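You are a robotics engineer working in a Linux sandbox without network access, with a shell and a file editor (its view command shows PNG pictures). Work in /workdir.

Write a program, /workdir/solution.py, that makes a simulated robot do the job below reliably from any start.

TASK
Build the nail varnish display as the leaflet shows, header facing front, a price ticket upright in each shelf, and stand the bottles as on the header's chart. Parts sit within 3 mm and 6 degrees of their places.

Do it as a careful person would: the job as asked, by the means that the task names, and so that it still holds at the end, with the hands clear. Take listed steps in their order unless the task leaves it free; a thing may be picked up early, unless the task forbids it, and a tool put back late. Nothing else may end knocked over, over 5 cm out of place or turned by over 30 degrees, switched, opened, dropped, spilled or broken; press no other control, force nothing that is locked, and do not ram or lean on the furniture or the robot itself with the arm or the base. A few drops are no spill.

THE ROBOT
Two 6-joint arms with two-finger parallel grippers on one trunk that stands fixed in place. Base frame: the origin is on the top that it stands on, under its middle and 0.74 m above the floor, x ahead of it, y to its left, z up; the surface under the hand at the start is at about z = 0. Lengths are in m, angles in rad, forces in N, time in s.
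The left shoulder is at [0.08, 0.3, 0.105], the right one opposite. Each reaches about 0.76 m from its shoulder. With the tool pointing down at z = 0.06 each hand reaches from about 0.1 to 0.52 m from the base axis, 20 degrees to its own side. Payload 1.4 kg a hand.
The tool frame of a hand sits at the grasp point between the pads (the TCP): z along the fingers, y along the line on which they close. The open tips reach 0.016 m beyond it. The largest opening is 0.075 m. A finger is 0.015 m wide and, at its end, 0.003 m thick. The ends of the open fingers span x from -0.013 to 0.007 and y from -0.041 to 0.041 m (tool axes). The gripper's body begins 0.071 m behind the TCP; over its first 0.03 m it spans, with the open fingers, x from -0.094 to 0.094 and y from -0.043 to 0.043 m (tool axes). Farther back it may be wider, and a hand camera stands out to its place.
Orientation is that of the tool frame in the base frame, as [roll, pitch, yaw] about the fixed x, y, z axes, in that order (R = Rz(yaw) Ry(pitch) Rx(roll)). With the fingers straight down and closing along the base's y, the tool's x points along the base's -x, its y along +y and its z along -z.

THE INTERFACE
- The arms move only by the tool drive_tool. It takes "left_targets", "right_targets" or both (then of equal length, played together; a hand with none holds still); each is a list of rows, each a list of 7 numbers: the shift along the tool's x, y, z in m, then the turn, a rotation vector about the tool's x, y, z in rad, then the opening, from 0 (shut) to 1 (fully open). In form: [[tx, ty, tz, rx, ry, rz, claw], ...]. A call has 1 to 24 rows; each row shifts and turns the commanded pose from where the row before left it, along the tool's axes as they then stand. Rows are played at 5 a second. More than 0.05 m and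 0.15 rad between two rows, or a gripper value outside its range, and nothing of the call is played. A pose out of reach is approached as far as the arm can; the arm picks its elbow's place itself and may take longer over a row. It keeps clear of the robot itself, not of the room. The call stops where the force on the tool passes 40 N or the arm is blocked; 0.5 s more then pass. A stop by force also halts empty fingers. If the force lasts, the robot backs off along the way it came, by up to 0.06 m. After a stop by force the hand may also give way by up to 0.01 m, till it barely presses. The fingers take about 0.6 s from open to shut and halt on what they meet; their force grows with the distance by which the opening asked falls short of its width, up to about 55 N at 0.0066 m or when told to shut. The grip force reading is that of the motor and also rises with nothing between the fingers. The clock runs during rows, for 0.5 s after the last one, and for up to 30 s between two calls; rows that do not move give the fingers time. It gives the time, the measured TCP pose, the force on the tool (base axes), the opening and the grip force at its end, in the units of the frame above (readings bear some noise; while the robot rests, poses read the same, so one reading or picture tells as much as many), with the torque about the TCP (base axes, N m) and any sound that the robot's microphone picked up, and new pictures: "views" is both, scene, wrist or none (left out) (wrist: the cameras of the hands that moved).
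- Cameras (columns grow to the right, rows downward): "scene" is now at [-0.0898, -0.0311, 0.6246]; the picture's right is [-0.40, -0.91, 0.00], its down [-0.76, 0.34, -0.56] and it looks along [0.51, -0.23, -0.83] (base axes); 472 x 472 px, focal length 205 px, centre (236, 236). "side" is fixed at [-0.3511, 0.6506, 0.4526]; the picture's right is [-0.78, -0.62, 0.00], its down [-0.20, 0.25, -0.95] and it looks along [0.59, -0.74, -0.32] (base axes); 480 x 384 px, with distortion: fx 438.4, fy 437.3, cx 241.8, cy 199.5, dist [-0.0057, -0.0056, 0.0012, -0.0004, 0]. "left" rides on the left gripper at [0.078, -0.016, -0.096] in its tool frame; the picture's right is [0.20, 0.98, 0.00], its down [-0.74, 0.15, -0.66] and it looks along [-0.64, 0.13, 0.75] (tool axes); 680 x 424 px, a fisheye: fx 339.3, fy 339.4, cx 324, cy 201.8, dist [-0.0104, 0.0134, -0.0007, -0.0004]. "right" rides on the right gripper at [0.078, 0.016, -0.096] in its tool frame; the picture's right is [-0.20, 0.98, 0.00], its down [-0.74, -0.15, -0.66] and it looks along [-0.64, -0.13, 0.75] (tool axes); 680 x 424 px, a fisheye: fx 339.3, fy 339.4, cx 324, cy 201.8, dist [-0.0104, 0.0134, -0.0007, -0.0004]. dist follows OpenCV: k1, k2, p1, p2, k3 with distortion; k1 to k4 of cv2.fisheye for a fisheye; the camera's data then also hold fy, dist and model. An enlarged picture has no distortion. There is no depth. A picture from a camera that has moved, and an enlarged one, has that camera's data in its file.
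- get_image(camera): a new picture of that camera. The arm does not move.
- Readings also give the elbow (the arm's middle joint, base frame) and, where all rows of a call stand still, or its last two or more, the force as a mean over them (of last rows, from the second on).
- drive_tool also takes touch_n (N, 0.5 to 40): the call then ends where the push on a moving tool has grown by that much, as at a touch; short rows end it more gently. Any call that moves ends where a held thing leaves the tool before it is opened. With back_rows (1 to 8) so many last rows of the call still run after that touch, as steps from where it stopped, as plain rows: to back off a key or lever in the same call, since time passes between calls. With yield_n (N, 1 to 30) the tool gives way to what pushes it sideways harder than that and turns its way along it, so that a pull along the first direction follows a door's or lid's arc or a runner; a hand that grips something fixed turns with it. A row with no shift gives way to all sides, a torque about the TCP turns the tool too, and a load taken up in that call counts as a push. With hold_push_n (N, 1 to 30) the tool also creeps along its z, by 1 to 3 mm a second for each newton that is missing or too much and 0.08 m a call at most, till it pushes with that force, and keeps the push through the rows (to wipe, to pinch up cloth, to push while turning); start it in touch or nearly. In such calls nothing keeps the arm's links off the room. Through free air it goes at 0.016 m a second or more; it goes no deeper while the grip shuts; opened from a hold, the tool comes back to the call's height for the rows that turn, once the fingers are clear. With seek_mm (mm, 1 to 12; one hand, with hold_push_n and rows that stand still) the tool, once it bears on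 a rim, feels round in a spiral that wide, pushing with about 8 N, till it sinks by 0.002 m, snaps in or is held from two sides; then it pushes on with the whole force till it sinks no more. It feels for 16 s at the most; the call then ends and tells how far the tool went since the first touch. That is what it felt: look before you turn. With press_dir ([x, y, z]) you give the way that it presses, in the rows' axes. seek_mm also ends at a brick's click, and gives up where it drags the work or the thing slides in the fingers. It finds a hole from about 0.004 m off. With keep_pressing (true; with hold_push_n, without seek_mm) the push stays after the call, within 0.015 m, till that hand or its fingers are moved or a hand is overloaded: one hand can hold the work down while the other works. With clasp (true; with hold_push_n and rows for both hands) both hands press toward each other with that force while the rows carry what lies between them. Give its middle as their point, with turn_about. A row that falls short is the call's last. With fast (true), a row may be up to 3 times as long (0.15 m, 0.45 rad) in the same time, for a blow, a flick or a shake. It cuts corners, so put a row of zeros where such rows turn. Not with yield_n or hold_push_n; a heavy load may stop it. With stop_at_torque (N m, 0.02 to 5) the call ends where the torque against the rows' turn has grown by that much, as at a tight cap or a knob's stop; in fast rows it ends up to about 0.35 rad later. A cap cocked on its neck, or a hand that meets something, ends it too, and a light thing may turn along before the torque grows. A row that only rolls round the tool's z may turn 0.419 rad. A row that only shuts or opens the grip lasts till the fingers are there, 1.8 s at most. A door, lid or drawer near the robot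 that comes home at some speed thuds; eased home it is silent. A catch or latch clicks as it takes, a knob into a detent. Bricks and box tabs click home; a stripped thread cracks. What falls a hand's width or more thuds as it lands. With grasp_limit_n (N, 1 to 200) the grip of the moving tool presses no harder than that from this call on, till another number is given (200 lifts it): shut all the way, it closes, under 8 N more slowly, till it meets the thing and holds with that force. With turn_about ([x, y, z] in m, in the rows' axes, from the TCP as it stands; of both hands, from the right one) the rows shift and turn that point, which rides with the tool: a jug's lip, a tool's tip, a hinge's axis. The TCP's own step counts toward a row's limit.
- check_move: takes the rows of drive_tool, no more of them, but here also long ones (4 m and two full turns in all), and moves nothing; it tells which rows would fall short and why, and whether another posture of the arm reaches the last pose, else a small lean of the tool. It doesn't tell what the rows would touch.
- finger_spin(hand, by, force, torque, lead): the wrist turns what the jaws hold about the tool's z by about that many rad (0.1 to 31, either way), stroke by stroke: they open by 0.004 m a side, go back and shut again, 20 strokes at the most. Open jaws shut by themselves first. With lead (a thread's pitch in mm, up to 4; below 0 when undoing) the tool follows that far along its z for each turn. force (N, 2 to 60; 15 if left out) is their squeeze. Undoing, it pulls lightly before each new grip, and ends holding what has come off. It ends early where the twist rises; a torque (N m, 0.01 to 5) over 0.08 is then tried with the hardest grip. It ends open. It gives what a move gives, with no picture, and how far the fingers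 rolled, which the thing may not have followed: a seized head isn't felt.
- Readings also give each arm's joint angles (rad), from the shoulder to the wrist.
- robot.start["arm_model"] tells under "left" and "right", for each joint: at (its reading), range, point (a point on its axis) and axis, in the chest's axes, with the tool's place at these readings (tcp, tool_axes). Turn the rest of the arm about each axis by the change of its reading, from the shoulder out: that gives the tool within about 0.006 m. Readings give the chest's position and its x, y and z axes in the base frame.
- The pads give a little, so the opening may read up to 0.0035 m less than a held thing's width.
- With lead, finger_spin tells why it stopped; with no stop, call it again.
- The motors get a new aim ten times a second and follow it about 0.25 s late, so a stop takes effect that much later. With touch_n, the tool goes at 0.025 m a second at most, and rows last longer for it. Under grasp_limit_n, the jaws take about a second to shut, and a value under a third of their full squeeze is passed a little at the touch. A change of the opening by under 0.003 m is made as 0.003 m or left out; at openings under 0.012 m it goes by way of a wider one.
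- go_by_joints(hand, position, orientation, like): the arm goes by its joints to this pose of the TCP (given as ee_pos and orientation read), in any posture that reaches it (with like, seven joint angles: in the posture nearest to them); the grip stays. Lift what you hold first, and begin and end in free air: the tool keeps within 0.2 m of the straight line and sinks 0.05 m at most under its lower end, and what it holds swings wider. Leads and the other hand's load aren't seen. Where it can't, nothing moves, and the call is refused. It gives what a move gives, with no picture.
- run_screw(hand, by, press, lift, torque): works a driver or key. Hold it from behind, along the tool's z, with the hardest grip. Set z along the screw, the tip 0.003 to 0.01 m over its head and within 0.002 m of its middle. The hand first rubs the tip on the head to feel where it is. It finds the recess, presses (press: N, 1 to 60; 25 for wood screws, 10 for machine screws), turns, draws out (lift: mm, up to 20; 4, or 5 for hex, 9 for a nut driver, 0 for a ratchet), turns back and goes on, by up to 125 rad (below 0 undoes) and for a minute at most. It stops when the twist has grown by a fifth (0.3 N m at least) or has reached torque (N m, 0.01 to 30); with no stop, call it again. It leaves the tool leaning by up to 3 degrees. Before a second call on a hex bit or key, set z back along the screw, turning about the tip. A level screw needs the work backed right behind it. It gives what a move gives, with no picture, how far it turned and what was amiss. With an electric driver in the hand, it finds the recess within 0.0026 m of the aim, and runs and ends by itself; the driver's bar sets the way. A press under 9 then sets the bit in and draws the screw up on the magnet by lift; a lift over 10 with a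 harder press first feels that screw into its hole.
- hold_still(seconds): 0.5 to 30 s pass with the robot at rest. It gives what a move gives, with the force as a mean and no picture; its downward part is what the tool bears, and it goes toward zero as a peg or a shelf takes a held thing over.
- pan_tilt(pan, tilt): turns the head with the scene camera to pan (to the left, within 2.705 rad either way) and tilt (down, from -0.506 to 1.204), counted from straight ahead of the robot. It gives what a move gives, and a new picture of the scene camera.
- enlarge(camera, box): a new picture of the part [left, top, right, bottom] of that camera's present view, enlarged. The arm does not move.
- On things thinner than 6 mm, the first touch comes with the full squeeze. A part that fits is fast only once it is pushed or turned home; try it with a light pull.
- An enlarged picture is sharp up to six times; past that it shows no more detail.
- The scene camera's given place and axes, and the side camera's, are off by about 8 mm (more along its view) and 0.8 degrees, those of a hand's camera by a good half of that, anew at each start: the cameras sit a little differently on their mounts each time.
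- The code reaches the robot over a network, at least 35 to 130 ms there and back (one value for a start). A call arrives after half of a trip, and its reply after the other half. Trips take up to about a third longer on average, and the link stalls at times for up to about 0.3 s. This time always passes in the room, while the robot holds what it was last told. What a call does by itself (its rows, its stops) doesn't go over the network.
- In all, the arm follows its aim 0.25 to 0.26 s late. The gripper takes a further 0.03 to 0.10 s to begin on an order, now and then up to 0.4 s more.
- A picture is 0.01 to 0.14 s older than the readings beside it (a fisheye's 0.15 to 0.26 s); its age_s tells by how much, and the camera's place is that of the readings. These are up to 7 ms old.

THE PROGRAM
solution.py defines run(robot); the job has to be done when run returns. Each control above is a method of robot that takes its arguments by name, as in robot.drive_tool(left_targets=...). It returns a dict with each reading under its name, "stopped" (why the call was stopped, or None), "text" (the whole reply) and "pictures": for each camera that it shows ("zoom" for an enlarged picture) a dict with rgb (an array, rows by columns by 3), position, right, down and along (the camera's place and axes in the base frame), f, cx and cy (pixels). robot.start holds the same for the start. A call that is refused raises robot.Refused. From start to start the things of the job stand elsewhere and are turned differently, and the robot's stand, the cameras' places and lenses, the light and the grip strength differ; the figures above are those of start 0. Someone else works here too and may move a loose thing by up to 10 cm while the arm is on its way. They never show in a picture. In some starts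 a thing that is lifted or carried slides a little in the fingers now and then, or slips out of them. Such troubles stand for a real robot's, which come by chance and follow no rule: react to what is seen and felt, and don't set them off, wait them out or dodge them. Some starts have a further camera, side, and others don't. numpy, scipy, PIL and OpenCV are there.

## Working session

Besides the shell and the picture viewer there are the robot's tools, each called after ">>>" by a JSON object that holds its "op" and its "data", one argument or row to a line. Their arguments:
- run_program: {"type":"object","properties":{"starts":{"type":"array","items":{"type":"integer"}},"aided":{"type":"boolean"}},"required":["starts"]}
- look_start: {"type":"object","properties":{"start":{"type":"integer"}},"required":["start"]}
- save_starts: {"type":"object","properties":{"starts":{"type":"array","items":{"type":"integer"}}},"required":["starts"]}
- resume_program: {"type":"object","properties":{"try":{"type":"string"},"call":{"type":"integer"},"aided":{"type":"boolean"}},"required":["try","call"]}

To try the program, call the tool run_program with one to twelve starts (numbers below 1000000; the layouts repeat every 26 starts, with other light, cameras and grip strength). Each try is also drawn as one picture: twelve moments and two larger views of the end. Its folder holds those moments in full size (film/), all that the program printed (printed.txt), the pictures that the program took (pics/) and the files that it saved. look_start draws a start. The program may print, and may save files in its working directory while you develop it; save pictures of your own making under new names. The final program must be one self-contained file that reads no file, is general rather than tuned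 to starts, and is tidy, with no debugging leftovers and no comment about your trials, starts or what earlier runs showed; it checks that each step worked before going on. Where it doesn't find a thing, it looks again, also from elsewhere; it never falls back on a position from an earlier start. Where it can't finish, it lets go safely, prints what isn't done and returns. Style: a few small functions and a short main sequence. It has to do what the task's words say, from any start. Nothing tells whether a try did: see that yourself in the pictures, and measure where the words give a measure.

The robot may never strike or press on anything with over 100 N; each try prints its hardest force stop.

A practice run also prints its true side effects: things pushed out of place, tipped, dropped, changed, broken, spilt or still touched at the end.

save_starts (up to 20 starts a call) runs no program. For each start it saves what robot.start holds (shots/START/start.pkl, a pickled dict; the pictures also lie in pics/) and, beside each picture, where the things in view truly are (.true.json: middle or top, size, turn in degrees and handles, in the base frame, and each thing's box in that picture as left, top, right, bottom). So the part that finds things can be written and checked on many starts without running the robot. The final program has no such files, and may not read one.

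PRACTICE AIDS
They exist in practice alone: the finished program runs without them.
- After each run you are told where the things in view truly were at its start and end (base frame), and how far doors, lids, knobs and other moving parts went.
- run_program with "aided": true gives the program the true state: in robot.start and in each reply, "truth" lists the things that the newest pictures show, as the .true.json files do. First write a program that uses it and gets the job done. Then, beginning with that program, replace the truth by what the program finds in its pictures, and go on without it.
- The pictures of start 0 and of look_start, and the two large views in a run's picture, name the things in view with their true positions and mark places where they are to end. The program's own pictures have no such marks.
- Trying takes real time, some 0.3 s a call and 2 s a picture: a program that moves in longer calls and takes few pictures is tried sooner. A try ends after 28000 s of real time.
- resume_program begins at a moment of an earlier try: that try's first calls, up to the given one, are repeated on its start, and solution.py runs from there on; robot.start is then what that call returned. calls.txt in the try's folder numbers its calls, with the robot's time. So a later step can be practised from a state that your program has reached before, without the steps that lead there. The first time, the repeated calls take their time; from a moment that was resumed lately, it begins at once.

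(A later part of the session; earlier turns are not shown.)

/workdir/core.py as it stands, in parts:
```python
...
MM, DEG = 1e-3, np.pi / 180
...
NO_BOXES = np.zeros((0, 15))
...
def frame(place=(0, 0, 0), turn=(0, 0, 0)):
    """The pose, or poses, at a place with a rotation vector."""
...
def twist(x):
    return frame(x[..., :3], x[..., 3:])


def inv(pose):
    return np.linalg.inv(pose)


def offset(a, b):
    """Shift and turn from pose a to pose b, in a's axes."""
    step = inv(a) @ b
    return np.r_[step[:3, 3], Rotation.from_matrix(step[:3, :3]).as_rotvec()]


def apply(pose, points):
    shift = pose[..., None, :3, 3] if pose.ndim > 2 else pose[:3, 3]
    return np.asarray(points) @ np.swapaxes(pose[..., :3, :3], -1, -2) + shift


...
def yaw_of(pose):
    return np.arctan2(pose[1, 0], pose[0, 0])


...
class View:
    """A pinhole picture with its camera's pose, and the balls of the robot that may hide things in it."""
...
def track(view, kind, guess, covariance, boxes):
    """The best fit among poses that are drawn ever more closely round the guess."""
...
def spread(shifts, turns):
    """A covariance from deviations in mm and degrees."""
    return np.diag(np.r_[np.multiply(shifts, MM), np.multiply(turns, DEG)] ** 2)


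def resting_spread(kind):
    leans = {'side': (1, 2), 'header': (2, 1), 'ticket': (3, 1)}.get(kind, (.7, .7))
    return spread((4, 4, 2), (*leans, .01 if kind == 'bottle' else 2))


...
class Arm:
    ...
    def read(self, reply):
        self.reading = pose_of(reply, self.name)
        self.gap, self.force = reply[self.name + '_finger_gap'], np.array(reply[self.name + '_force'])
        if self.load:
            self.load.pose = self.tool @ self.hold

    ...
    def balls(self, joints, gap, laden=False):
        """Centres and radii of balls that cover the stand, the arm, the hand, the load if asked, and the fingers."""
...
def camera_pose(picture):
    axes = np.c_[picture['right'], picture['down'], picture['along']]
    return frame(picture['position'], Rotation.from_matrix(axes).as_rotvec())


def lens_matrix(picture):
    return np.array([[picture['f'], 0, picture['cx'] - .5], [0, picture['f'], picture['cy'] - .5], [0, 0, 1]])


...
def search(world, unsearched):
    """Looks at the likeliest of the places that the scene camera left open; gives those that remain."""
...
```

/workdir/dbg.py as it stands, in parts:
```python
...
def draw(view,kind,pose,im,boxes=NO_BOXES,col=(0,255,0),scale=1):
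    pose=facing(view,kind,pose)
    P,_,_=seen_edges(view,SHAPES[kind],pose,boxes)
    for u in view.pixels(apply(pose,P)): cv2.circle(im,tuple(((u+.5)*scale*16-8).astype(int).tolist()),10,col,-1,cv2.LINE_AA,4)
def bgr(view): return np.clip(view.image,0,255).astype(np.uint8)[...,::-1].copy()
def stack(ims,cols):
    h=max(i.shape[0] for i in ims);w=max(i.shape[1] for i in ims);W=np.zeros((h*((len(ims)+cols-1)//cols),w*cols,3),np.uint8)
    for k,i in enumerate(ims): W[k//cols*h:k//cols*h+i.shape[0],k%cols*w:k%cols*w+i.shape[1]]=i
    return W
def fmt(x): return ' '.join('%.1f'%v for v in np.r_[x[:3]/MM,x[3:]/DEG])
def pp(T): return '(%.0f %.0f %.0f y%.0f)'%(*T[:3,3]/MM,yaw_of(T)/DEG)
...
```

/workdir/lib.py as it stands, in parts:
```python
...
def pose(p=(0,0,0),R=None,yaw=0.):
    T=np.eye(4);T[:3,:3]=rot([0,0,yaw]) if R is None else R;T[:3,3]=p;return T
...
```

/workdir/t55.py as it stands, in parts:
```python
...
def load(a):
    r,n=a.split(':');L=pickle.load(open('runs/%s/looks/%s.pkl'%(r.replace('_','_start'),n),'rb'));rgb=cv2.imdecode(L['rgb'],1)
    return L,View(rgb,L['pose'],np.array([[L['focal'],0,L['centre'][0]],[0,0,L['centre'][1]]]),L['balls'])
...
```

View /workdir/pics/a.png

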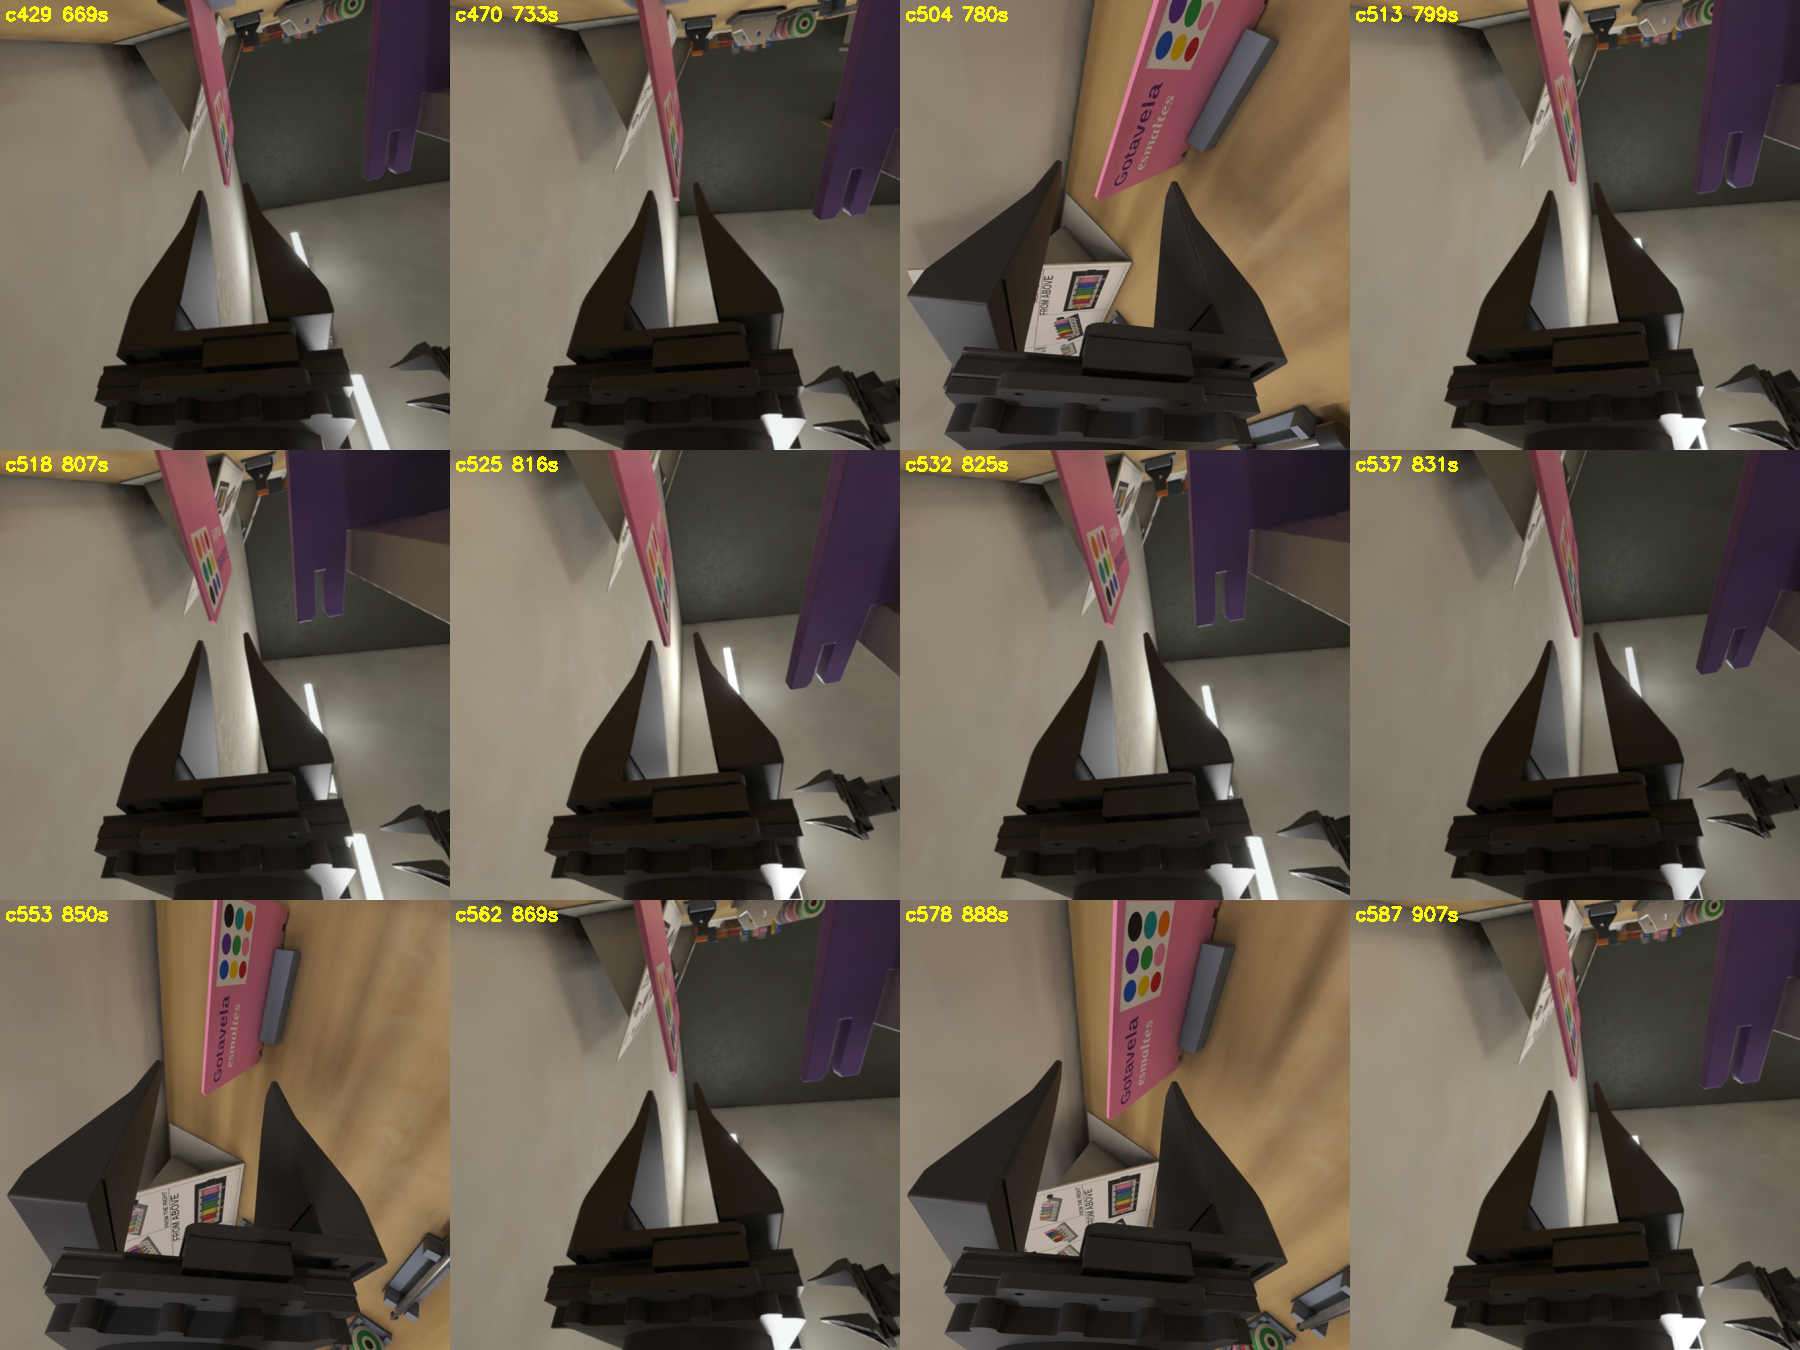

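```bash
cd /workdir && cat dbg.py | head -60; cat runs/051_start504/pics/553_zoom.json; grep -n "def mark" -A12 src/2_parts.py; grep -n "crisp" src/*.py; grep -l "MOVE header" runs/04[5-9]*/log.txt runs/050*/log.txt | wc -l
```

```text
import pickle,time,glob,sys,os
from core import *
import core
np.set_printoptions(precision=3,suppress=True,linewidth=200)
def draw(view,kind,pose,im,boxes=NO_BOXES,col=(0,255,0),scale=1):
    pose=facing(view,kind,pose)
    P,_,_=seen_edges(view,SHAPES[kind],pose,boxes)
    for u in view.pixels(apply(pose,P)): cv2.circle(im,tuple(((u+.5)*scale*16-8).astype(int).tolist()),10,col,-1,cv2.LINE_AA,4)
def bgr(view): return np.clip(view.image,0,255).astype(np.uint8)[...,::-1].copy()
def stack(ims,cols):
    h=max(i.shape[0] for i in ims);w=max(i.shape[1] for i in ims);W=np.zeros((h*((len(ims)+cols-1)//cols),w*cols,3),np.uint8)
    for k,i in enumerate(ims): W[k//cols*h:k//cols*h+i.shape[0],k%cols*w:k%cols*w+i.shape[1]]=i
    return W
def fmt(x): return ' '.join('%.1f'%v for v in np.r_[x[:3]/MM,x[3:]/DEG])
def pp(T): return '(%.0f %.0f %.0f y%.0f)'%(*T[:3,3]/MM,yaw_of(T)/DEG)
def kind_of(name): return [k for k,n in (('base','base'),('side','side'),('shelf','shelf'),('header','header'),('ticket','ticket'),('bottle','varnish')) if n in name][0]
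def true_pose(t): return frame([*t['centre'][:2],t['foot_top_z'][0]],Z*t['yaw']*DEG)
def save_world(w,name,calls=0):
    import copy
    r=w.robot;w.robot=None;w.cart=2
    for a in w.arms: a.robot=None
    room=w.room;w.room=copy.copy(room);w.room.fields={};w.room.view=copy.copy(room.view);w.room.view.maps={};w.room.view.image=np.clip(room.view.image,0,255).astype(np.uint8)
    pickle.dump(w,open(name,'wb'));w.robot=r;w.room=room
    for a in w.arms: a.robot=r
def load_world(name,robot=None):
    w=pickle.load(open(name,'rb'));w.robot=robot;w.room.view.image=w.room.view.image.astype(np.float32)
    for a in w.arms:
        a.__dict__.setdefault('adrift',False)
        if not getattr(w,'cart',0): a.bias=np.zeros(6)
    for k,a in enumerate(w.arms): a.robot=robot;a.errors=w.errors[24*k:24*k+24]
    if getattr(w,'cart',0)<2:
        P=w.room.view.pose;w.scene_error=P@inv(P@inv(w.scene_error));w.cart=2
    w.room=Room(w.room.view);w.map_room();return w
{"position": [0.4963, 0.0784, 0.0921], "right": [-0.9957, 0.0406, 0.0828], "down": [0.0455, -0.5652, 0.8237], "along": [0.0802, 0.824, 0.5609], "f": 386.7, "cx": 339.9, "cy": 317.5, "age_s": 0.223}17:    def mark(self, points, face):
18-        for a, b in zip(points, points[1:]):
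19-            self.edge(a, b, face, face)
20-
21-    def prism(self, outline, axis, low, high, rounding=0):
22-        """An anticlockwise outline drawn out along an axis; a third number thins that corner."""
23-        def corner(point, level):
24-            return np.insert(np.array(point[:2], float), axis, np.sign(level) * point[2] / 2 if point[2:] else level)
25-
26-        def outward(a, b):
27-            return unit(np.insert([b[1] - a[1], a[0] - b[0]], axis, 0.))
28-
29-        for before, a, b in zip(outline[-1:] + outline, outline, outline[1:] + outline[:1]):
src/2_parts.py:4:    """A part's drawing: edges to look for and how crisp they are, boxes that it fills, points that show its colour."""
src/2_parts.py:6:    def __init__(self, tint, tinted, holder=(), crisp=1.):
src/2_parts.py:7:        self.tint, self.tinted, self.holder, self.crisp = tint, np.array(tinted) * MM, boxes_of(holder), crisp
src/2_parts.py:118:    shape = Shape('any', [(0, 0, 50)], crisp=.93)
src/3_vision.py:158:        self.quality = match[rows, best].mean() / shape.crisp * right_tint
39
```

```bash
cd /workdir && cat > t73.py <<'E'
from dbg import *
import json
d='runs/051_start504/pics/'
out={};ims=[]
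for n in (467,509,553,558,566,573,578,603,628):
    j=json.load(open(d+'%d_zoom.json'%n));rgb=cv2.imread(d+'%d_zoom.png'%n)[...,::-1]
    v=View(rgb,camera_pose(j),lens_matrix(j),np.array([[9,9,9,.001]]))
    g=frame([.54,.29,.006],Z*-89*DEG);fits=[]
    for k in range(14):
        f=track(v,'header',g,spread((20,20,15),(4,4,5)),NO_BOXES);fits.append(f)
        if k%4==3: g=max(fits,key=lambda f:f.merit).pose
    g=max(fits,key=lambda f:f.merit).pose
    for k in range(8): fits.append(track(v,'header',g,spread((4,2,4),(1,1,2)),NO_BOXES))
    fits.sort(key=lambda f:-f.merit);f=fits[0]
    print(n,pp(f.pose),fmt(offset(frame(f.pose[:3,3],Z*yaw_of(f.pose)),f.pose)),'eye',apply(inv(f.pose),v.eye)/MM,[ '%.2f/%.1f'%(f.quality,f.merit) for f in fits[:5]],flush=True)
    im=bgr(v);draw(v,'header',f.pose,im);ims.append(im[:400,180:520]);out[n]=(rgb,inv(f.pose)@v.pose,lens_matrix(j))
pickle.dump(out,open('pics/h504.pkl','wb'));cv2.imwrite('pics/a.png',stack(ims,5))
E
time python3 t73.py
```

```text
467 (526 238 45 y-93) 0.0 0.0 0.0 3.2 1.7 -0.0 eye [182.92   -1.252  36.627] ['0.60/5.8', '0.42/2.7', '0.42/2.7', '0.40/2.6', '0.40/2.6']
509 (532 305 35 y-91) -0.0 -0.0 0.0 5.8 -8.1 0.4 eye [231.895 -12.82   14.24 ] ['0.50/5.5', '0.50/5.5', '0.48/5.3', '0.48/5.3', '0.48/5.3']
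553 (514 275 -0 y-93) 0.0 0.0 0.0 3.0 2.0 -0.1 eye [194.186  -1.02   99.625] ['0.48/3.6', '0.48/2.3', '0.48/2.3', '0.48/2.3', '0.48/2.3']
558 (538 299 7 y-84) 0.0 0.0 0.0 -0.6 0.2 0.0 eye [233.04  -90.122  83.636] ['0.10/1.1', '0.10/1.1', '0.10/1.1', '0.10/1.1', '0.10/1.1']
566 (511 243 -9 y-102) 0.0 0.0 0.0 -4.6 4.7 0.2 eye [145.97   11.138  86.663] ['0.66/4.7', '0.65/4.7', '0.66/4.6', '0.68/4.4', '0.57/4.4']
573 (531 302 22 y-91) -0.0 0.0 0.0 6.4 0.2 -0.0 eye [241.145 -43.455  76.017] ['0.41/4.7', '0.39/4.6', '0.38/4.4', '0.35/4.1', '0.35/4.1']
578 (500 257 2 y-92) -0.0 0.0 0.0 -5.3 0.3 0.0 eye [171.664   1.703  64.301] ['0.45/3.0', '0.42/2.7', '0.38/2.5', '0.39/2.4', '0.39/2.4']
603 (512 285 9 y-93) 0.0 0.0 0.0 1.2 0.6 -0.0 eye [205.748  -1.051  88.529] ['0.35/2.3', '0.34/2.2', '0.36/2.1', '0.41/2.1', '0.41/2.1']
628 (511 290 7 y-92) 0.0 0.0 0.0 1.6 0.1 -0.0 eye [210.777  -3.174  87.435] ['0.35/2.2', '0.33/2.0', '0.38/1.9', '0.38/1.9', '0.38/1.9']
real	0m20.983s
user	0m20.710s
sys	0m0.320s
```

View /workdir/pics/a.png

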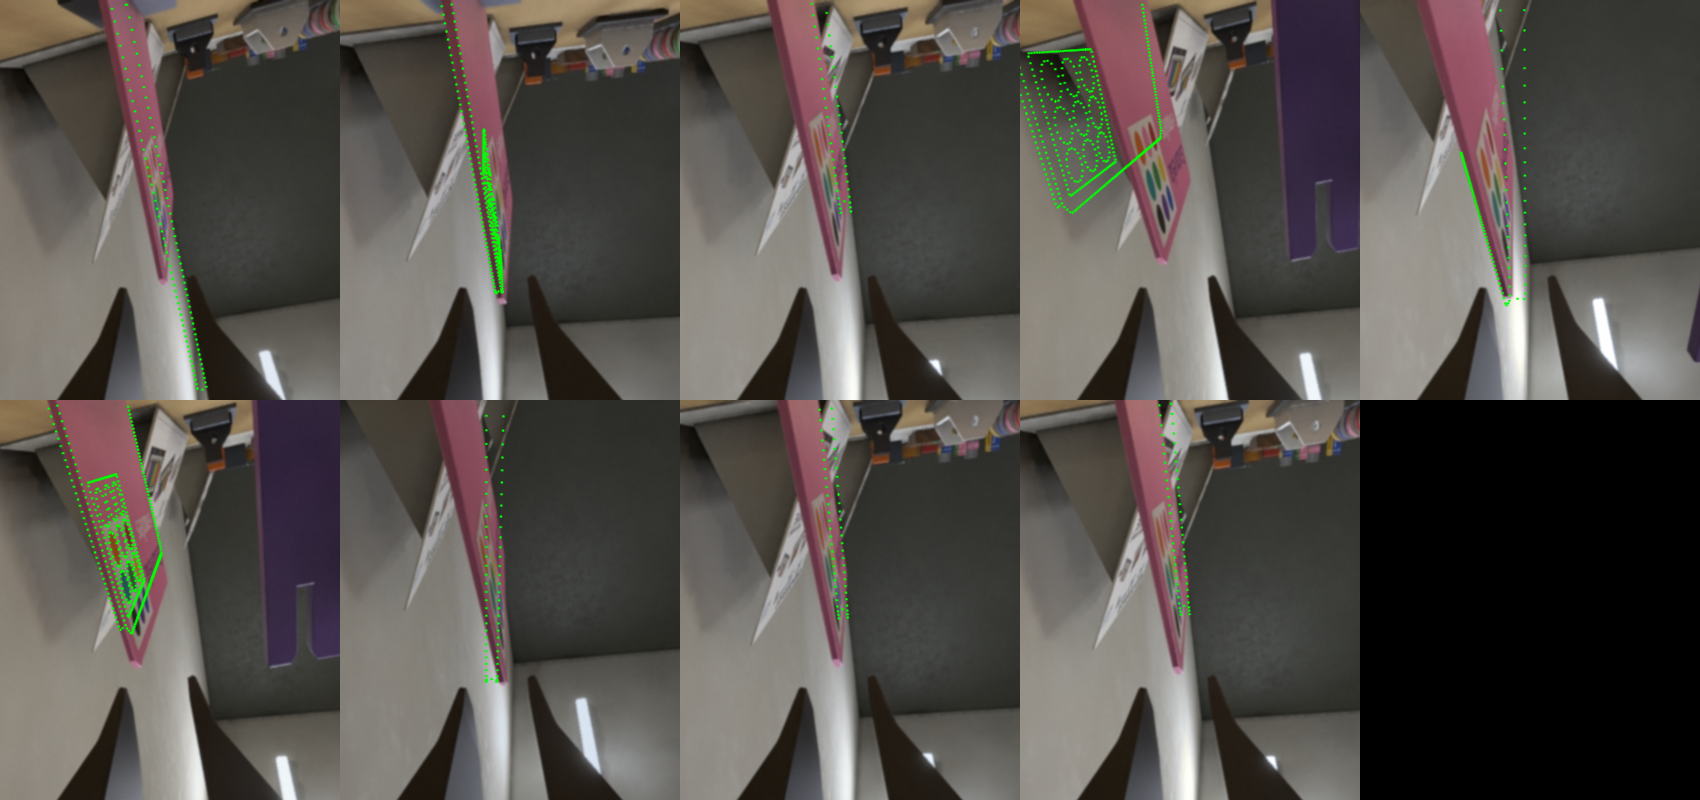

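```bash
cd /workdir && cat > t74.py <<'E'
from dbg import *
import re
out=[];ims=[]
for d in sorted(glob.glob('runs/04[3-9]*')+glob.glob('runs/050*')):
    if not os.path.exists(d+'/log.txt'): continue
    L=open(d+'/log.txt').read().splitlines()
    for i,l in enumerate(L):
        if 'MOVE header' in l:
            m=next((re.search(r'look (\d+) \w+ .*he:',x) for x in L[i+1:i+4] if re.search(r'look (\d+) \w+ .*he:',x)),None)
            if not m or not os.path.exists(d+'/looks/%s.pkl'%m[1]): continue
            p=pickle.load(open(d+'/looks/%s.pkl'%m[1],'rb'))
            k=[i for i,f in enumerate(p['fits']) if f[0]=='header'][0];T=p['fits'][k][1];pre=[t[1] for t in p['pre']['things'] if t[0]=='header'][0]
            lv=lambda T: frame([*T[:2,3],.006],Z*yaw_of(T))
            print(d[5:],m[1],'q%.2f'%p['fits'][k][2],'lean %.1f pre %.1f'%(offset(lv(T),T)[3]/DEG,offset(lv(pre),pre)[3]/DEG),'change',fmt(offset(pre,T)),'eye',np.round(apply(inv(T),p['pose'][:3,3])/MM),l.split('pad')[1])
            out.append((d,m[1],k))
pickle.dump(out,open('pics/hlooks.pkl','wb'))
E
python3 t74.py
```

```text
043_start218 007 q0.70 lean -1.6 pre -0.7 change -2.5 -0.7 0.4 -0.9 -0.1 0.2 eye [240. -14.  57.] (68 0 95) w3 tilt 80
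044_start215 060 q0.77 lean -1.5 pre -1.5 change 2.8 -2.0 0.4 0.0 0.0 0.5 eye [-251.  -13.  114.] (-68 0 95) w3 tilt 60
044_start217 053 q0.77 lean -1.8 pre -1.4 change 2.8 1.9 1.6 -0.4 0.2 -0.1 eye [-253.  -17.   52.] (-68 0 45) w3 tilt 60
044_start219 057 q0.74 lean -1.3 pre -1.7 change 3.2 -2.4 0.6 0.5 0.0 0.7 eye [-230.  -10.   67.] (-45 0 115) w3 tilt 80
044_start220 052 q0.58 lean -1.3 pre -1.4 change 1.6 0.2 1.5 0.1 -0.1 -0.9 eye [-177.  -22.  167.] (0 0 115) w3 tilt 50
044_start223 101 q0.52 lean 0.4 pre -1.4 change -0.5 -2.2 -1.6 1.8 -0.7 3.4 eye [-175.    0.  174.] (0 0 115) w3 tilt 50
044_start224 057 q0.62 lean -1.2 pre -1.6 change 1.9 -1.6 1.9 0.3 0.3 0.5 eye [-224.   -6.   58.] (-45 0 115) w3 tilt 80
044_start225 057 q0.36 lean -0.1 pre -0.9 change 3.1 1.1 -3.9 0.8 -1.2 0.3 eye [-75. -34. 226.] (68 0 115) w3 tilt 30
044_start225 060 q0.36 lean 3.4 pre -1.5 change -0.2 2.5 -0.1 5.0 -0.6 4.9 eye [-74. -14. 225.] (68 0 115) w3 tilt 30
044_start225 063 q0.67 lean -1.4 pre -1.9 change -2.0 2.2 2.0 0.5 0.6 0.3 eye [-80. -37. 219.] (68 0 115) w3 tilt 30
045_start236 057 q0.79 lean -1.6 pre -1.4 change 2.7 -0.3 0.5 -0.2 -0.0 -0.3 eye [-251.  -18.   66.] (-68 0 45) w3 tilt 60
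045_start240 075 q0.65 lean -1.6 pre -1.1 change -0.2 0.3 0.6 -0.5 -0.3 -0.0 eye [235. -12. 172.] (68 0 95) w3 tilt 40
045_start240 078 q0.76 lean -1.6 pre -1.5 change -0.9 -3.4 0.3 -0.1 -0.0 0.3 eye [246. -11. 164.] (68 0 115) w3 tilt 50
045_start242 058 q0.51 lean -1.2 pre -0.7 change 1.4 -2.4 0.7 -0.5 0.6 -1.8 eye [-227.  -26.   64.] (-45 0 115) w3 tilt 80
045_start252 055 q0.71 lean 2.4 pre 2.2 change -0.8 1.1 3.1 0.2 0.5 0.5 eye [-75. -33. 227.] (68 0 115) w3 tilt 30
045_start253 056 q0.61 lean -1.7 pre -1.3 change 0.4 -0.4 1.9 -0.4 -0.2 -0.0 eye [-183.  -16.  163.] (0 0 115) w3 tilt 50
045_start254 080 q0.76 lean -1.6 pre -1.9 change -1.0 -3.1 -0.6 0.2 -0.1 0.2 eye [179. -10. 167.] (0 0 115) w3 tilt 50
045_start256 065 q0.74 lean -1.6 pre -1.7 change 1.2 -0.0 0.4 0.0 0.1 0.3 eye [171. -19. 159.] (0 0 115) w3 tilt 50
045_start257 062 q0.47 lean 0.5 pre -1.4 change -0.7 0.7 -0.7 2.0 0.9 0.5 eye [-122.  -10.  159.] (45 0 115) w3 tilt 50
047_start238 055 q0.69 lean -1.3 pre -1.2 change 4.0 -1.6 0.9 -0.1 0.4 0.2 eye [-229.  -16.   62.] (-45 0 115) w3 tilt 80
047_start239 056 q0.64 lean -1.2 pre -1.0 change 3.5 -4.0 -0.9 -0.3 -0.5 -0.3 eye [-180.  -14.  167.] (0 0 115) w3 tilt 50
047_start239 186 q0.56 lean -0.1 pre 0.3 change 2.9 -1.0 -2.6 -0.4 0.6 -0.7 eye [-182.  -16.  159.] (0 0 115) w3 tilt 50
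047_start241 075 q0.75 lean -1.8 pre -1.2 change 2.2 -1.6 0.5 -0.6 0.1 0.4 eye [-260.  -19.  106.] (-68 0 95) w3 tilt 60
047_start255 063 q0.40 lean -0.9 pre -0.2 change 2.8 -0.7 -1.5 -0.6 0.8 -0.4 eye [-184.  -22.  164.] (0 0 115) w3 tilt 50
047_start255 066 q0.76 lean -1.7 pre -1.8 change 2.8 0.7 0.0 0.0 -0.6 0.0 eye [-252.  -16.  124.] (-68 0 70) w3 tilt 50
047_start259 085 q0.80 lean -1.7 pre -1.7 change -1.6 -0.6 -0.2 -0.0 0.0 0.3 eye [175.   9. 162.] (0 0 115) w3 tilt 50
047_start270 059 q0.63 lean -1.2 pre -1.3 change -2.9 -1.1 -0.9 0.1 -0.5 -0.2 eye [248. -12.  58.] (68 0 95) w3 tilt 80
047_start270 062 q0.60 lean -0.8 pre -1.6 change -2.1 0.1 -0.5 0.8 -0.5 -0.0 eye [247. -15.  87.] (68 0 115) w3 tilt 80
047_start270 065 q0.67 lean -1.5 pre -2.0 change -3.2 -0.1 -0.2 0.5 -1.2 0.3 eye [246. -15.  53.] (68 0 95) w3 tilt 80
047_start270 068 q0.60 lean 0.9 pre 0.2 change -1.9 -1.0 0.2 0.7 -0.4 -0.3 eye [249. -12.  82.] (68 0 115) w3 tilt 80
047_start285 169 q0.77 lean -1.6 pre -1.5 change 0.5 0.6 0.1 -0.1 0.3 -0.0 eye [151.  13. 165.] (-22 0 115) w3 tilt 50
048_start239 053 q0.64 lean -1.5 pre -1.3 change 4.4 -4.6 -0.1 -0.1 -0.4 -0.2 eye [-179.  -14.  159.] (0 0 115) w3 tilt 50
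048_start248 066 q0.52 lean -1.2 pre -1.2 change 4.7 1.4 -1.8 -0.0 0.8 -0.3 eye [-230.  -23.   65.] (-45 0 115) w3 tilt 80
048_start259 076 q0.76 lean -1.2 pre -1.5 change -0.0 1.2 -0.8 0.3 0.2 0.2 eye [148.   9. 164.] (-22 0 115) w3 tilt 50
048_start262 075 q0.63 lean -1.4 pre -1.7 change -2.0 0.2 1.9 0.4 0.1 -1.6 eye [-166.  -20.  154.] (0 0 115) w3 tilt 50
048_start262 085 q0.65 lean -3.8 pre -3.4 change 3.3 -1.6 0.9 -0.4 0.9 0.7 eye [-171.  -13.  153.] (0 0 115) w3 tilt 50
048_start262 095 q0.62 lean 2.0 pre 1.8 change 1.9 0.1 1.0 0.1 1.1 0.8 eye [-170.  -14.  151.] (0 0 115) w3 tilt 50
048_start262 107 q0.57 lean 3.1 pre 2.7 change 3.2 0.4 0.7 0.3 1.1 0.7 eye [-172.  -15.  151.] (0 0 115) w3 tilt 50
048_start262 119 q0.63 lean -1.0 pre 0.0 change 3.1 -2.8 0.5 -1.1 0.6 0.7 eye [-171.  -14.  153.] (0 0 115) w3 tilt 50
048_start262 131 q0.63 lean 1.0 pre 3.0 change 2.2 -4.8 0.4 -2.1 1.7 1.4 eye [-173.  -13.  151.] (0 0 115) w3 tilt 50
048_start262 141 q0.59 lean 3.6 pre 3.3 change -1.2 0.5 0.4 0.3 0.3 0.1 eye [-165.  -17.  153.] (0 0 115) w3 tilt 50
048_start277 058 q0.70 lean -1.3 pre -0.4 change 2.1 -1.4 1.4 -0.9 -0.0 -1.0 eye [-85. -42. 216.] (68 0 115) w3 tilt 30
048_start281 059 q0.83 lean -1.8 pre -1.5 change -1.6 2.5 1.3 -0.3 -0.4 -2.3 eye [244.  -1.  85.] (68 0 70) w3 tilt 60
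048_start291 054 q0.65 lean -1.3 pre -1.0 change 2.3 -2.2 0.2 -0.3 -0.4 -0.2 eye [-178.  -13.  152.] (0 0 115) w3 tilt 50
048_start311 067 q0.81 lean -1.4 pre -1.4 change -1.2 0.1 2.6 -0.0 0.3 -0.7 eye [187.  14. 159.] (0 0 115) w3 tilt 50
049_start262 055 q0.61 lean -1.6 pre -1.3 change 0.0 0.1 0.6 -0.3 -0.2 -0.6 eye [-165.  -15.  149.] (0 0 115) w3 tilt 50
049_start321 054 q0.78 lean -1.8 pre -2.0 change 3.4 1.7 0.6 0.2 -0.3 -0.3 eye [-246.  -16.   58.] (-68 0 45) w3 tilt 60
049_start323 074 q0.51 lean -1.1 pre -1.7 change 1.5 0.7 1.9 0.7 1.0 -0.4 eye [-221.  -21.   58.] (-45 0 115) w3 tilt 80
049_start324 078 q0.55 lean -1.2 pre -0.5 change -0.1 -2.5 2.3 -0.7 0.2 0.3 eye [-170.  -18.  161.] (0 0 115) w3 tilt 50
049_start325 052 q0.63 lean -1.8 pre -1.7 change 0.7 -0.8 2.4 -0.2 0.0 -0.0 eye [169. -10. 164.] (0 0 115) w3 tilt 50
049_start327 073 q0.62 lean -1.7 pre -1.4 change -0.3 0.2 -0.0 -0.3 -0.0 -0.2 eye [-174.  -15.  164.] (0 0 115) w3 tilt 50
049_start328 054 q0.50 lean -1.2 pre -1.4 change 3.9 1.5 -2.0 0.2 1.1 -0.4 eye [-229.  -23.   61.] (-45 0 115) w3 tilt 80
049_start334 078 q0.68 lean -1.6 pre -1.8 change 0.4 2.1 2.9 0.2 -0.1 0.3 eye [175. -15. 149.] (0 0 115) w3 tilt 50
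050_start312 066 q0.72 lean -1.7 pre -1.8 change -2.4 -0.5 1.5 0.1 0.2 0.3 eye [160. -21. 160.] (-22 0 115) w3 tilt 50
050_start313 056 q0.66 lean -1.7 pre -0.7 change -0.6 -3.7 -2.6 -1.0 0.1 -0.6 eye [-114.  -28.  193.] (45 0 115) w3 tilt 40
050_start315 077 q0.71 lean -1.5 pre -1.4 change -1.2 -0.8 1.4 -0.1 -0.7 -0.1 eye [223.  -8.  72.] (45 0 115) w3 tilt 80
050_start318 074 q0.72 lean 0.5 pre -1.5 change -2.2 -3.6 -0.2 2.0 -0.7 -4.2 eye [223.  10. 169.] (45 0 115) w3 tilt 50
050_start318 077 q0.75 lean 0.2 pre 0.2 change 2.1 -0.6 1.2 0.0 -0.3 0.4 eye [197. -20. 167.] (22 0 115) w3 tilt 50
050_start320 071 q0.69 lean -1.6 pre -1.0 change 4.4 -2.0 -1.6 -0.6 0.5 0.3 eye [-226.  -17.   71.] (-45 0 115) w3 tilt 80
050_start322 055 q0.66 lean -1.4 pre -0.8 change -2.5 -0.7 0.1 -0.5 -0.6 0.1 eye [238. -10.  71.] (68 0 95) w3 tilt 80
050_start322 058 q0.76 lean -1.6 pre -1.5 change -3.5 -1.3 -0.1 -0.1 -0.4 -0.3 eye [240. -11.  50.] (68 0 95) w3 tilt 80
050_start330 057 q0.66 lean -1.9 pre -1.7 change -1.0 -0.3 2.6 -0.2 0.3 0.2 eye [-79. -36. 222.] (68 0 115) w3 tilt 30
050_start332 088 q0.63 lean -1.7 pre -0.9 change 0.6 -3.8 2.6 -0.8 0.1 0.2 eye [185. -15. 163.] (0 0 115) w3 tilt 50
```

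```bash
cd /workdir && nproc && cat > t75.py <<'E'
from dbg import *
from multiprocessing import Pool
H=pickle.load(open('pics/hlooks.pkl','rb'))
lv=lambda T: frame([*T[:2,3],.006],Z*yaw_of(T))
def best(fits,key): return max(fits,key=key)
q=lambda f:f.quality;mer=lambda f:f.merit
R=resting_spread('header')
V={'old':lambda v,g,B: track(v,'header',lv(g),R,B),
 'own':lambda v,g,B: track(v,'header',g,R,B),
 'leans q':lambda v,g,B: best([track(v,'header',lv(g)@frame(turn=X*l*DEG),R,B) for l in (-2,0,2)],q),
 'leans m':lambda v,g,B: best([track(v,'header',lv(g)@frame(turn=X*l*DEG),R,B) for l in (-2,0,2)],mer),
 'tight q':lambda v,g,B: best([track(v,'header',lv(g)@frame(turn=X*l*DEG),spread((4,4,2),(.8,.7,1)),B) for l in (-2,0,2)],q),
 'tight m':lambda v,g,B: best([track(v,'header',lv(g)@frame(turn=X*l*DEG),spread((4,4,2),(.8,.7,1)),B) for l in (-2,0,2)],mer),
 'tight5 m':lambda v,g,B: best([track(v,'header',lv(g)@frame(turn=X*l*DEG),spread((4,4,2),(.8,.7,1)),B) for l in (-3,-1.5,0,1.5,3)],mer),
 'own3 m':lambda v,g,B: best([track(v,'header',g,spread((4,4,2),(1,.7,1))*s,B) for s in (.5,1,3)],mer),
}
def one(h):
    d,n,k=h;p=pickle.load(open(d+'/looks/%s.pkl'%n,'rb'));B=p['boxes'][k];rng=np.random.default_rng(1)
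    lens=np.array([[p['focal'],0,p['centre'][0]],[0,p['focal'],p['centre'][1]],[0,0,1]])
    v=View(cv2.imdecode(p['rgb'],1),p['pose'],lens,p['balls'])
    pre=[t[1] for t in p['pre']['things'] if t[0]=='header'][0];T=p['fits'][k][1]
    fits=[track(v,'header',g,R*s,B) for g in (pre,T) for s in (.1,.3,.3,1,1)];f=best(fits,mer);T=best([track(v,'header',f.pose,R*.1,B) for _ in range(3)]+[f],mer);q0=T.quality;T=T.pose
    res={};P0,b0=v.pose,v.balls.copy()
    for extra in (0,4):
        M=T@frame(turn=X*extra*DEG)@inv(T);v.pose=M@P0;v.balls=np.c_[apply(M,b0[:,:3]),b0[:,3]];TT=M@T
        for rep in range(2):
            g=TT@twist(rng.normal(0,1,6)*np.r_[np.array([2.5,2,1.5])*MM,np.array([.5,.5,.7])*DEG])
            for name,fn in V.items():
                f=fn(v,g,B);pad=apply(inv(TT)@f.pose,apply(inv(TT),(M@p['tool']@[0,0,.064,1])[:3]))-apply(inv(TT),(M@p['tool']@[0,0,.064,1])[:3]);o=offset(TT,f.pose)
                res.setdefault((name,extra),[]).append((f.quality,abs(pad[1])/MM,np.linalg.norm(o[3:])/DEG))
    return h,q0,res,fmt(offset(p['fits'][k][1],T))
if __name__=='__main__':
    with Pool(4) as P: A=P.map(one,H,1)
    pickle.dump(A,open('pics/hb.pkl','wb'))
    print([(h[0][5:],h[1],round(q,2),o) for h,q,_,o in A if q<.6])
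    for key in A[0][2]:
        a=np.vstack([r[key] for _,_,r,_ in A]);print(key,len(a),'q<.45 %d'%(a[:,0]<.45).sum(),'wrong(q ok) %d'%((a[:,0]>=.45)&((a[:,1]>2.5)|(a[:,2]>2.5))).sum(),'median q %.2f'%np.median(a[:,0]))
E
time OMP_NUM_THREADS=1 OPENBLAS_NUM_THREADS=1 python3 t75.py
```

```text
2
[('043_start218', '007', np.float64(0.6), '0.3 -1.1 -0.9 0.1 -0.4 0.8'), ('044_start217', '053', np.float64(0.57), '-0.1 -2.1 -0.2 -0.0 0.2 -1.4'), ('044_start220', '052', np.float64(0.58), '-0.5 -0.2 -0.1 -0.1 0.1 0.1'), ('045_start242', '058', np.float64(0.51), '0.4 0.0 0.1 -0.0 0.1 -0.0'), ('045_start253', '056', np.float64(0.58), '0.2 0.0 0.4 0.1 -0.2 -0.1'), ('047_start238', '055', np.float64(0.54), '-1.4 -1.5 -0.4 -0.1 -0.1 -0.8'), ('047_start239', '186', np.float64(0.54), '-1.4 0.7 -0.2 0.3 -1.1 -0.9'), ('047_start241', '075', np.float64(0.53), '1.0 -0.7 1.0 0.0 -0.2 -0.5'), ('047_start255', '063', np.float64(0.54), '-0.6 -0.2 1.5 -0.8 -0.4 -0.5'), ('047_start270', '059', np.float64(0.52), '0.1 -1.1 0.2 0.1 -0.1 0.7'), ('047_start270', '062', np.float64(0.56), '-0.4 -1.5 -0.2 -0.2 -0.2 0.8'), ('047_start270', '065', np.float64(0.54), '1.0 -0.0 -0.7 0.2 -0.5 0.0'), ('047_start270', '068', np.float64(0.5), '-0.8 -1.6 -0.2 -0.2 -0.1 0.8'), ('048_start239', '053', np.float64(0.59), '1.1 0.2 -0.4 0.0 0.0 0.0'), ('048_start248', '066', np.float64(0.53), '-0.2 -0.0 -0.1 0.0 -0.1 0.0'), ('048_start262', '095', np.float64(0.59), '-2.6 2.6 -0.7 0.8 -0.8 -0.8'), ('048_start262', '141', np.float64(0.59), '2.5 1.1 0.0 0.5 -0.2 -0.2'), ('048_start291', '054', np.float64(0.56), '-0.8 0.1 -0.1 0.0 0.2 0.1'), ('049_start321', '054', np.float64(0.58), '-0.5 -2.0 -0.2 -0.1 0.3 -1.3'), ('049_start323', '074', np.float64(0.51), '0.8 0.1 0.4 -0.0 0.5 -0.1'), ('049_start324', '078', np.float64(0.56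), '1.2 0.2 -0.3 0.0 -0.0 -0.0'), ('049_start327', '073', np.float64(0.56), '-0.1 -0.3 0.4 -0.0 -0.1 -0.1'), ('049_start328', '054', np.float64(0.51), '0.4 0.1 0.1 0.0 0.2 -0.0'), ('050_start320', '071', np.float64(0.51), '-0.4 -1.1 -0.2 0.1 0.4 -0.8'), ('050_start322', '055', np.float64(0.56), '-2.0 -0.3 0.5 0.1 -0.4 0.4')]
('old', 0) 126 q<.45 2 wrong(q ok) 4 median q 0.67
('own', 0) 126 q<.45 6 wrong(q ok) 4 median q 0.65
('leans q', 0) 126 q<.45 0 wrong(q ok) 3 median q 0.68
('leans m', 0) 126 q<.45 0 wrong(q ok) 1 median q 0.65
('tight q', 0) 126 q<.45 0 wrong(q ok) 1 median q 0.64
('tight m', 0) 126 q<.45 0 wrong(q ok) 0 median q 0.61
('tight5 m', 0) 126 q<.45 0 wrong(q ok) 1 median q 0.61
('own3 m', 0) 126 q<.45 0 wrong(q ok) 1 median q 0.62
('old', 4) 126 q<.45 18 wrong(q ok) 9 median q 0.63
('own', 4) 126 q<.45 0 wrong(q ok) 1 median q 0.66
('leans q', 4) 126 q<.45 0 wrong(q ok) 5 median q 0.66
('leans m', 4) 126 q<.45 1 wrong(q ok) 3 median q 0.64
('tight q', 4) 126 q<.45 3 wrong(q ok) 6 median q 0.64
('tight m', 4) 126 q<.45 3 wrong(q ok) 4 median q 0.61
('tight5 m', 4) 126 q<.45 3 wrong(q ok) 8 median q 0.61
('own3 m', 4) 126 q<.45 0 wrong(q ok) 1 median q 0.64
real	5m24.497s
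user	10m38.255s
sys	0m1.355s
```

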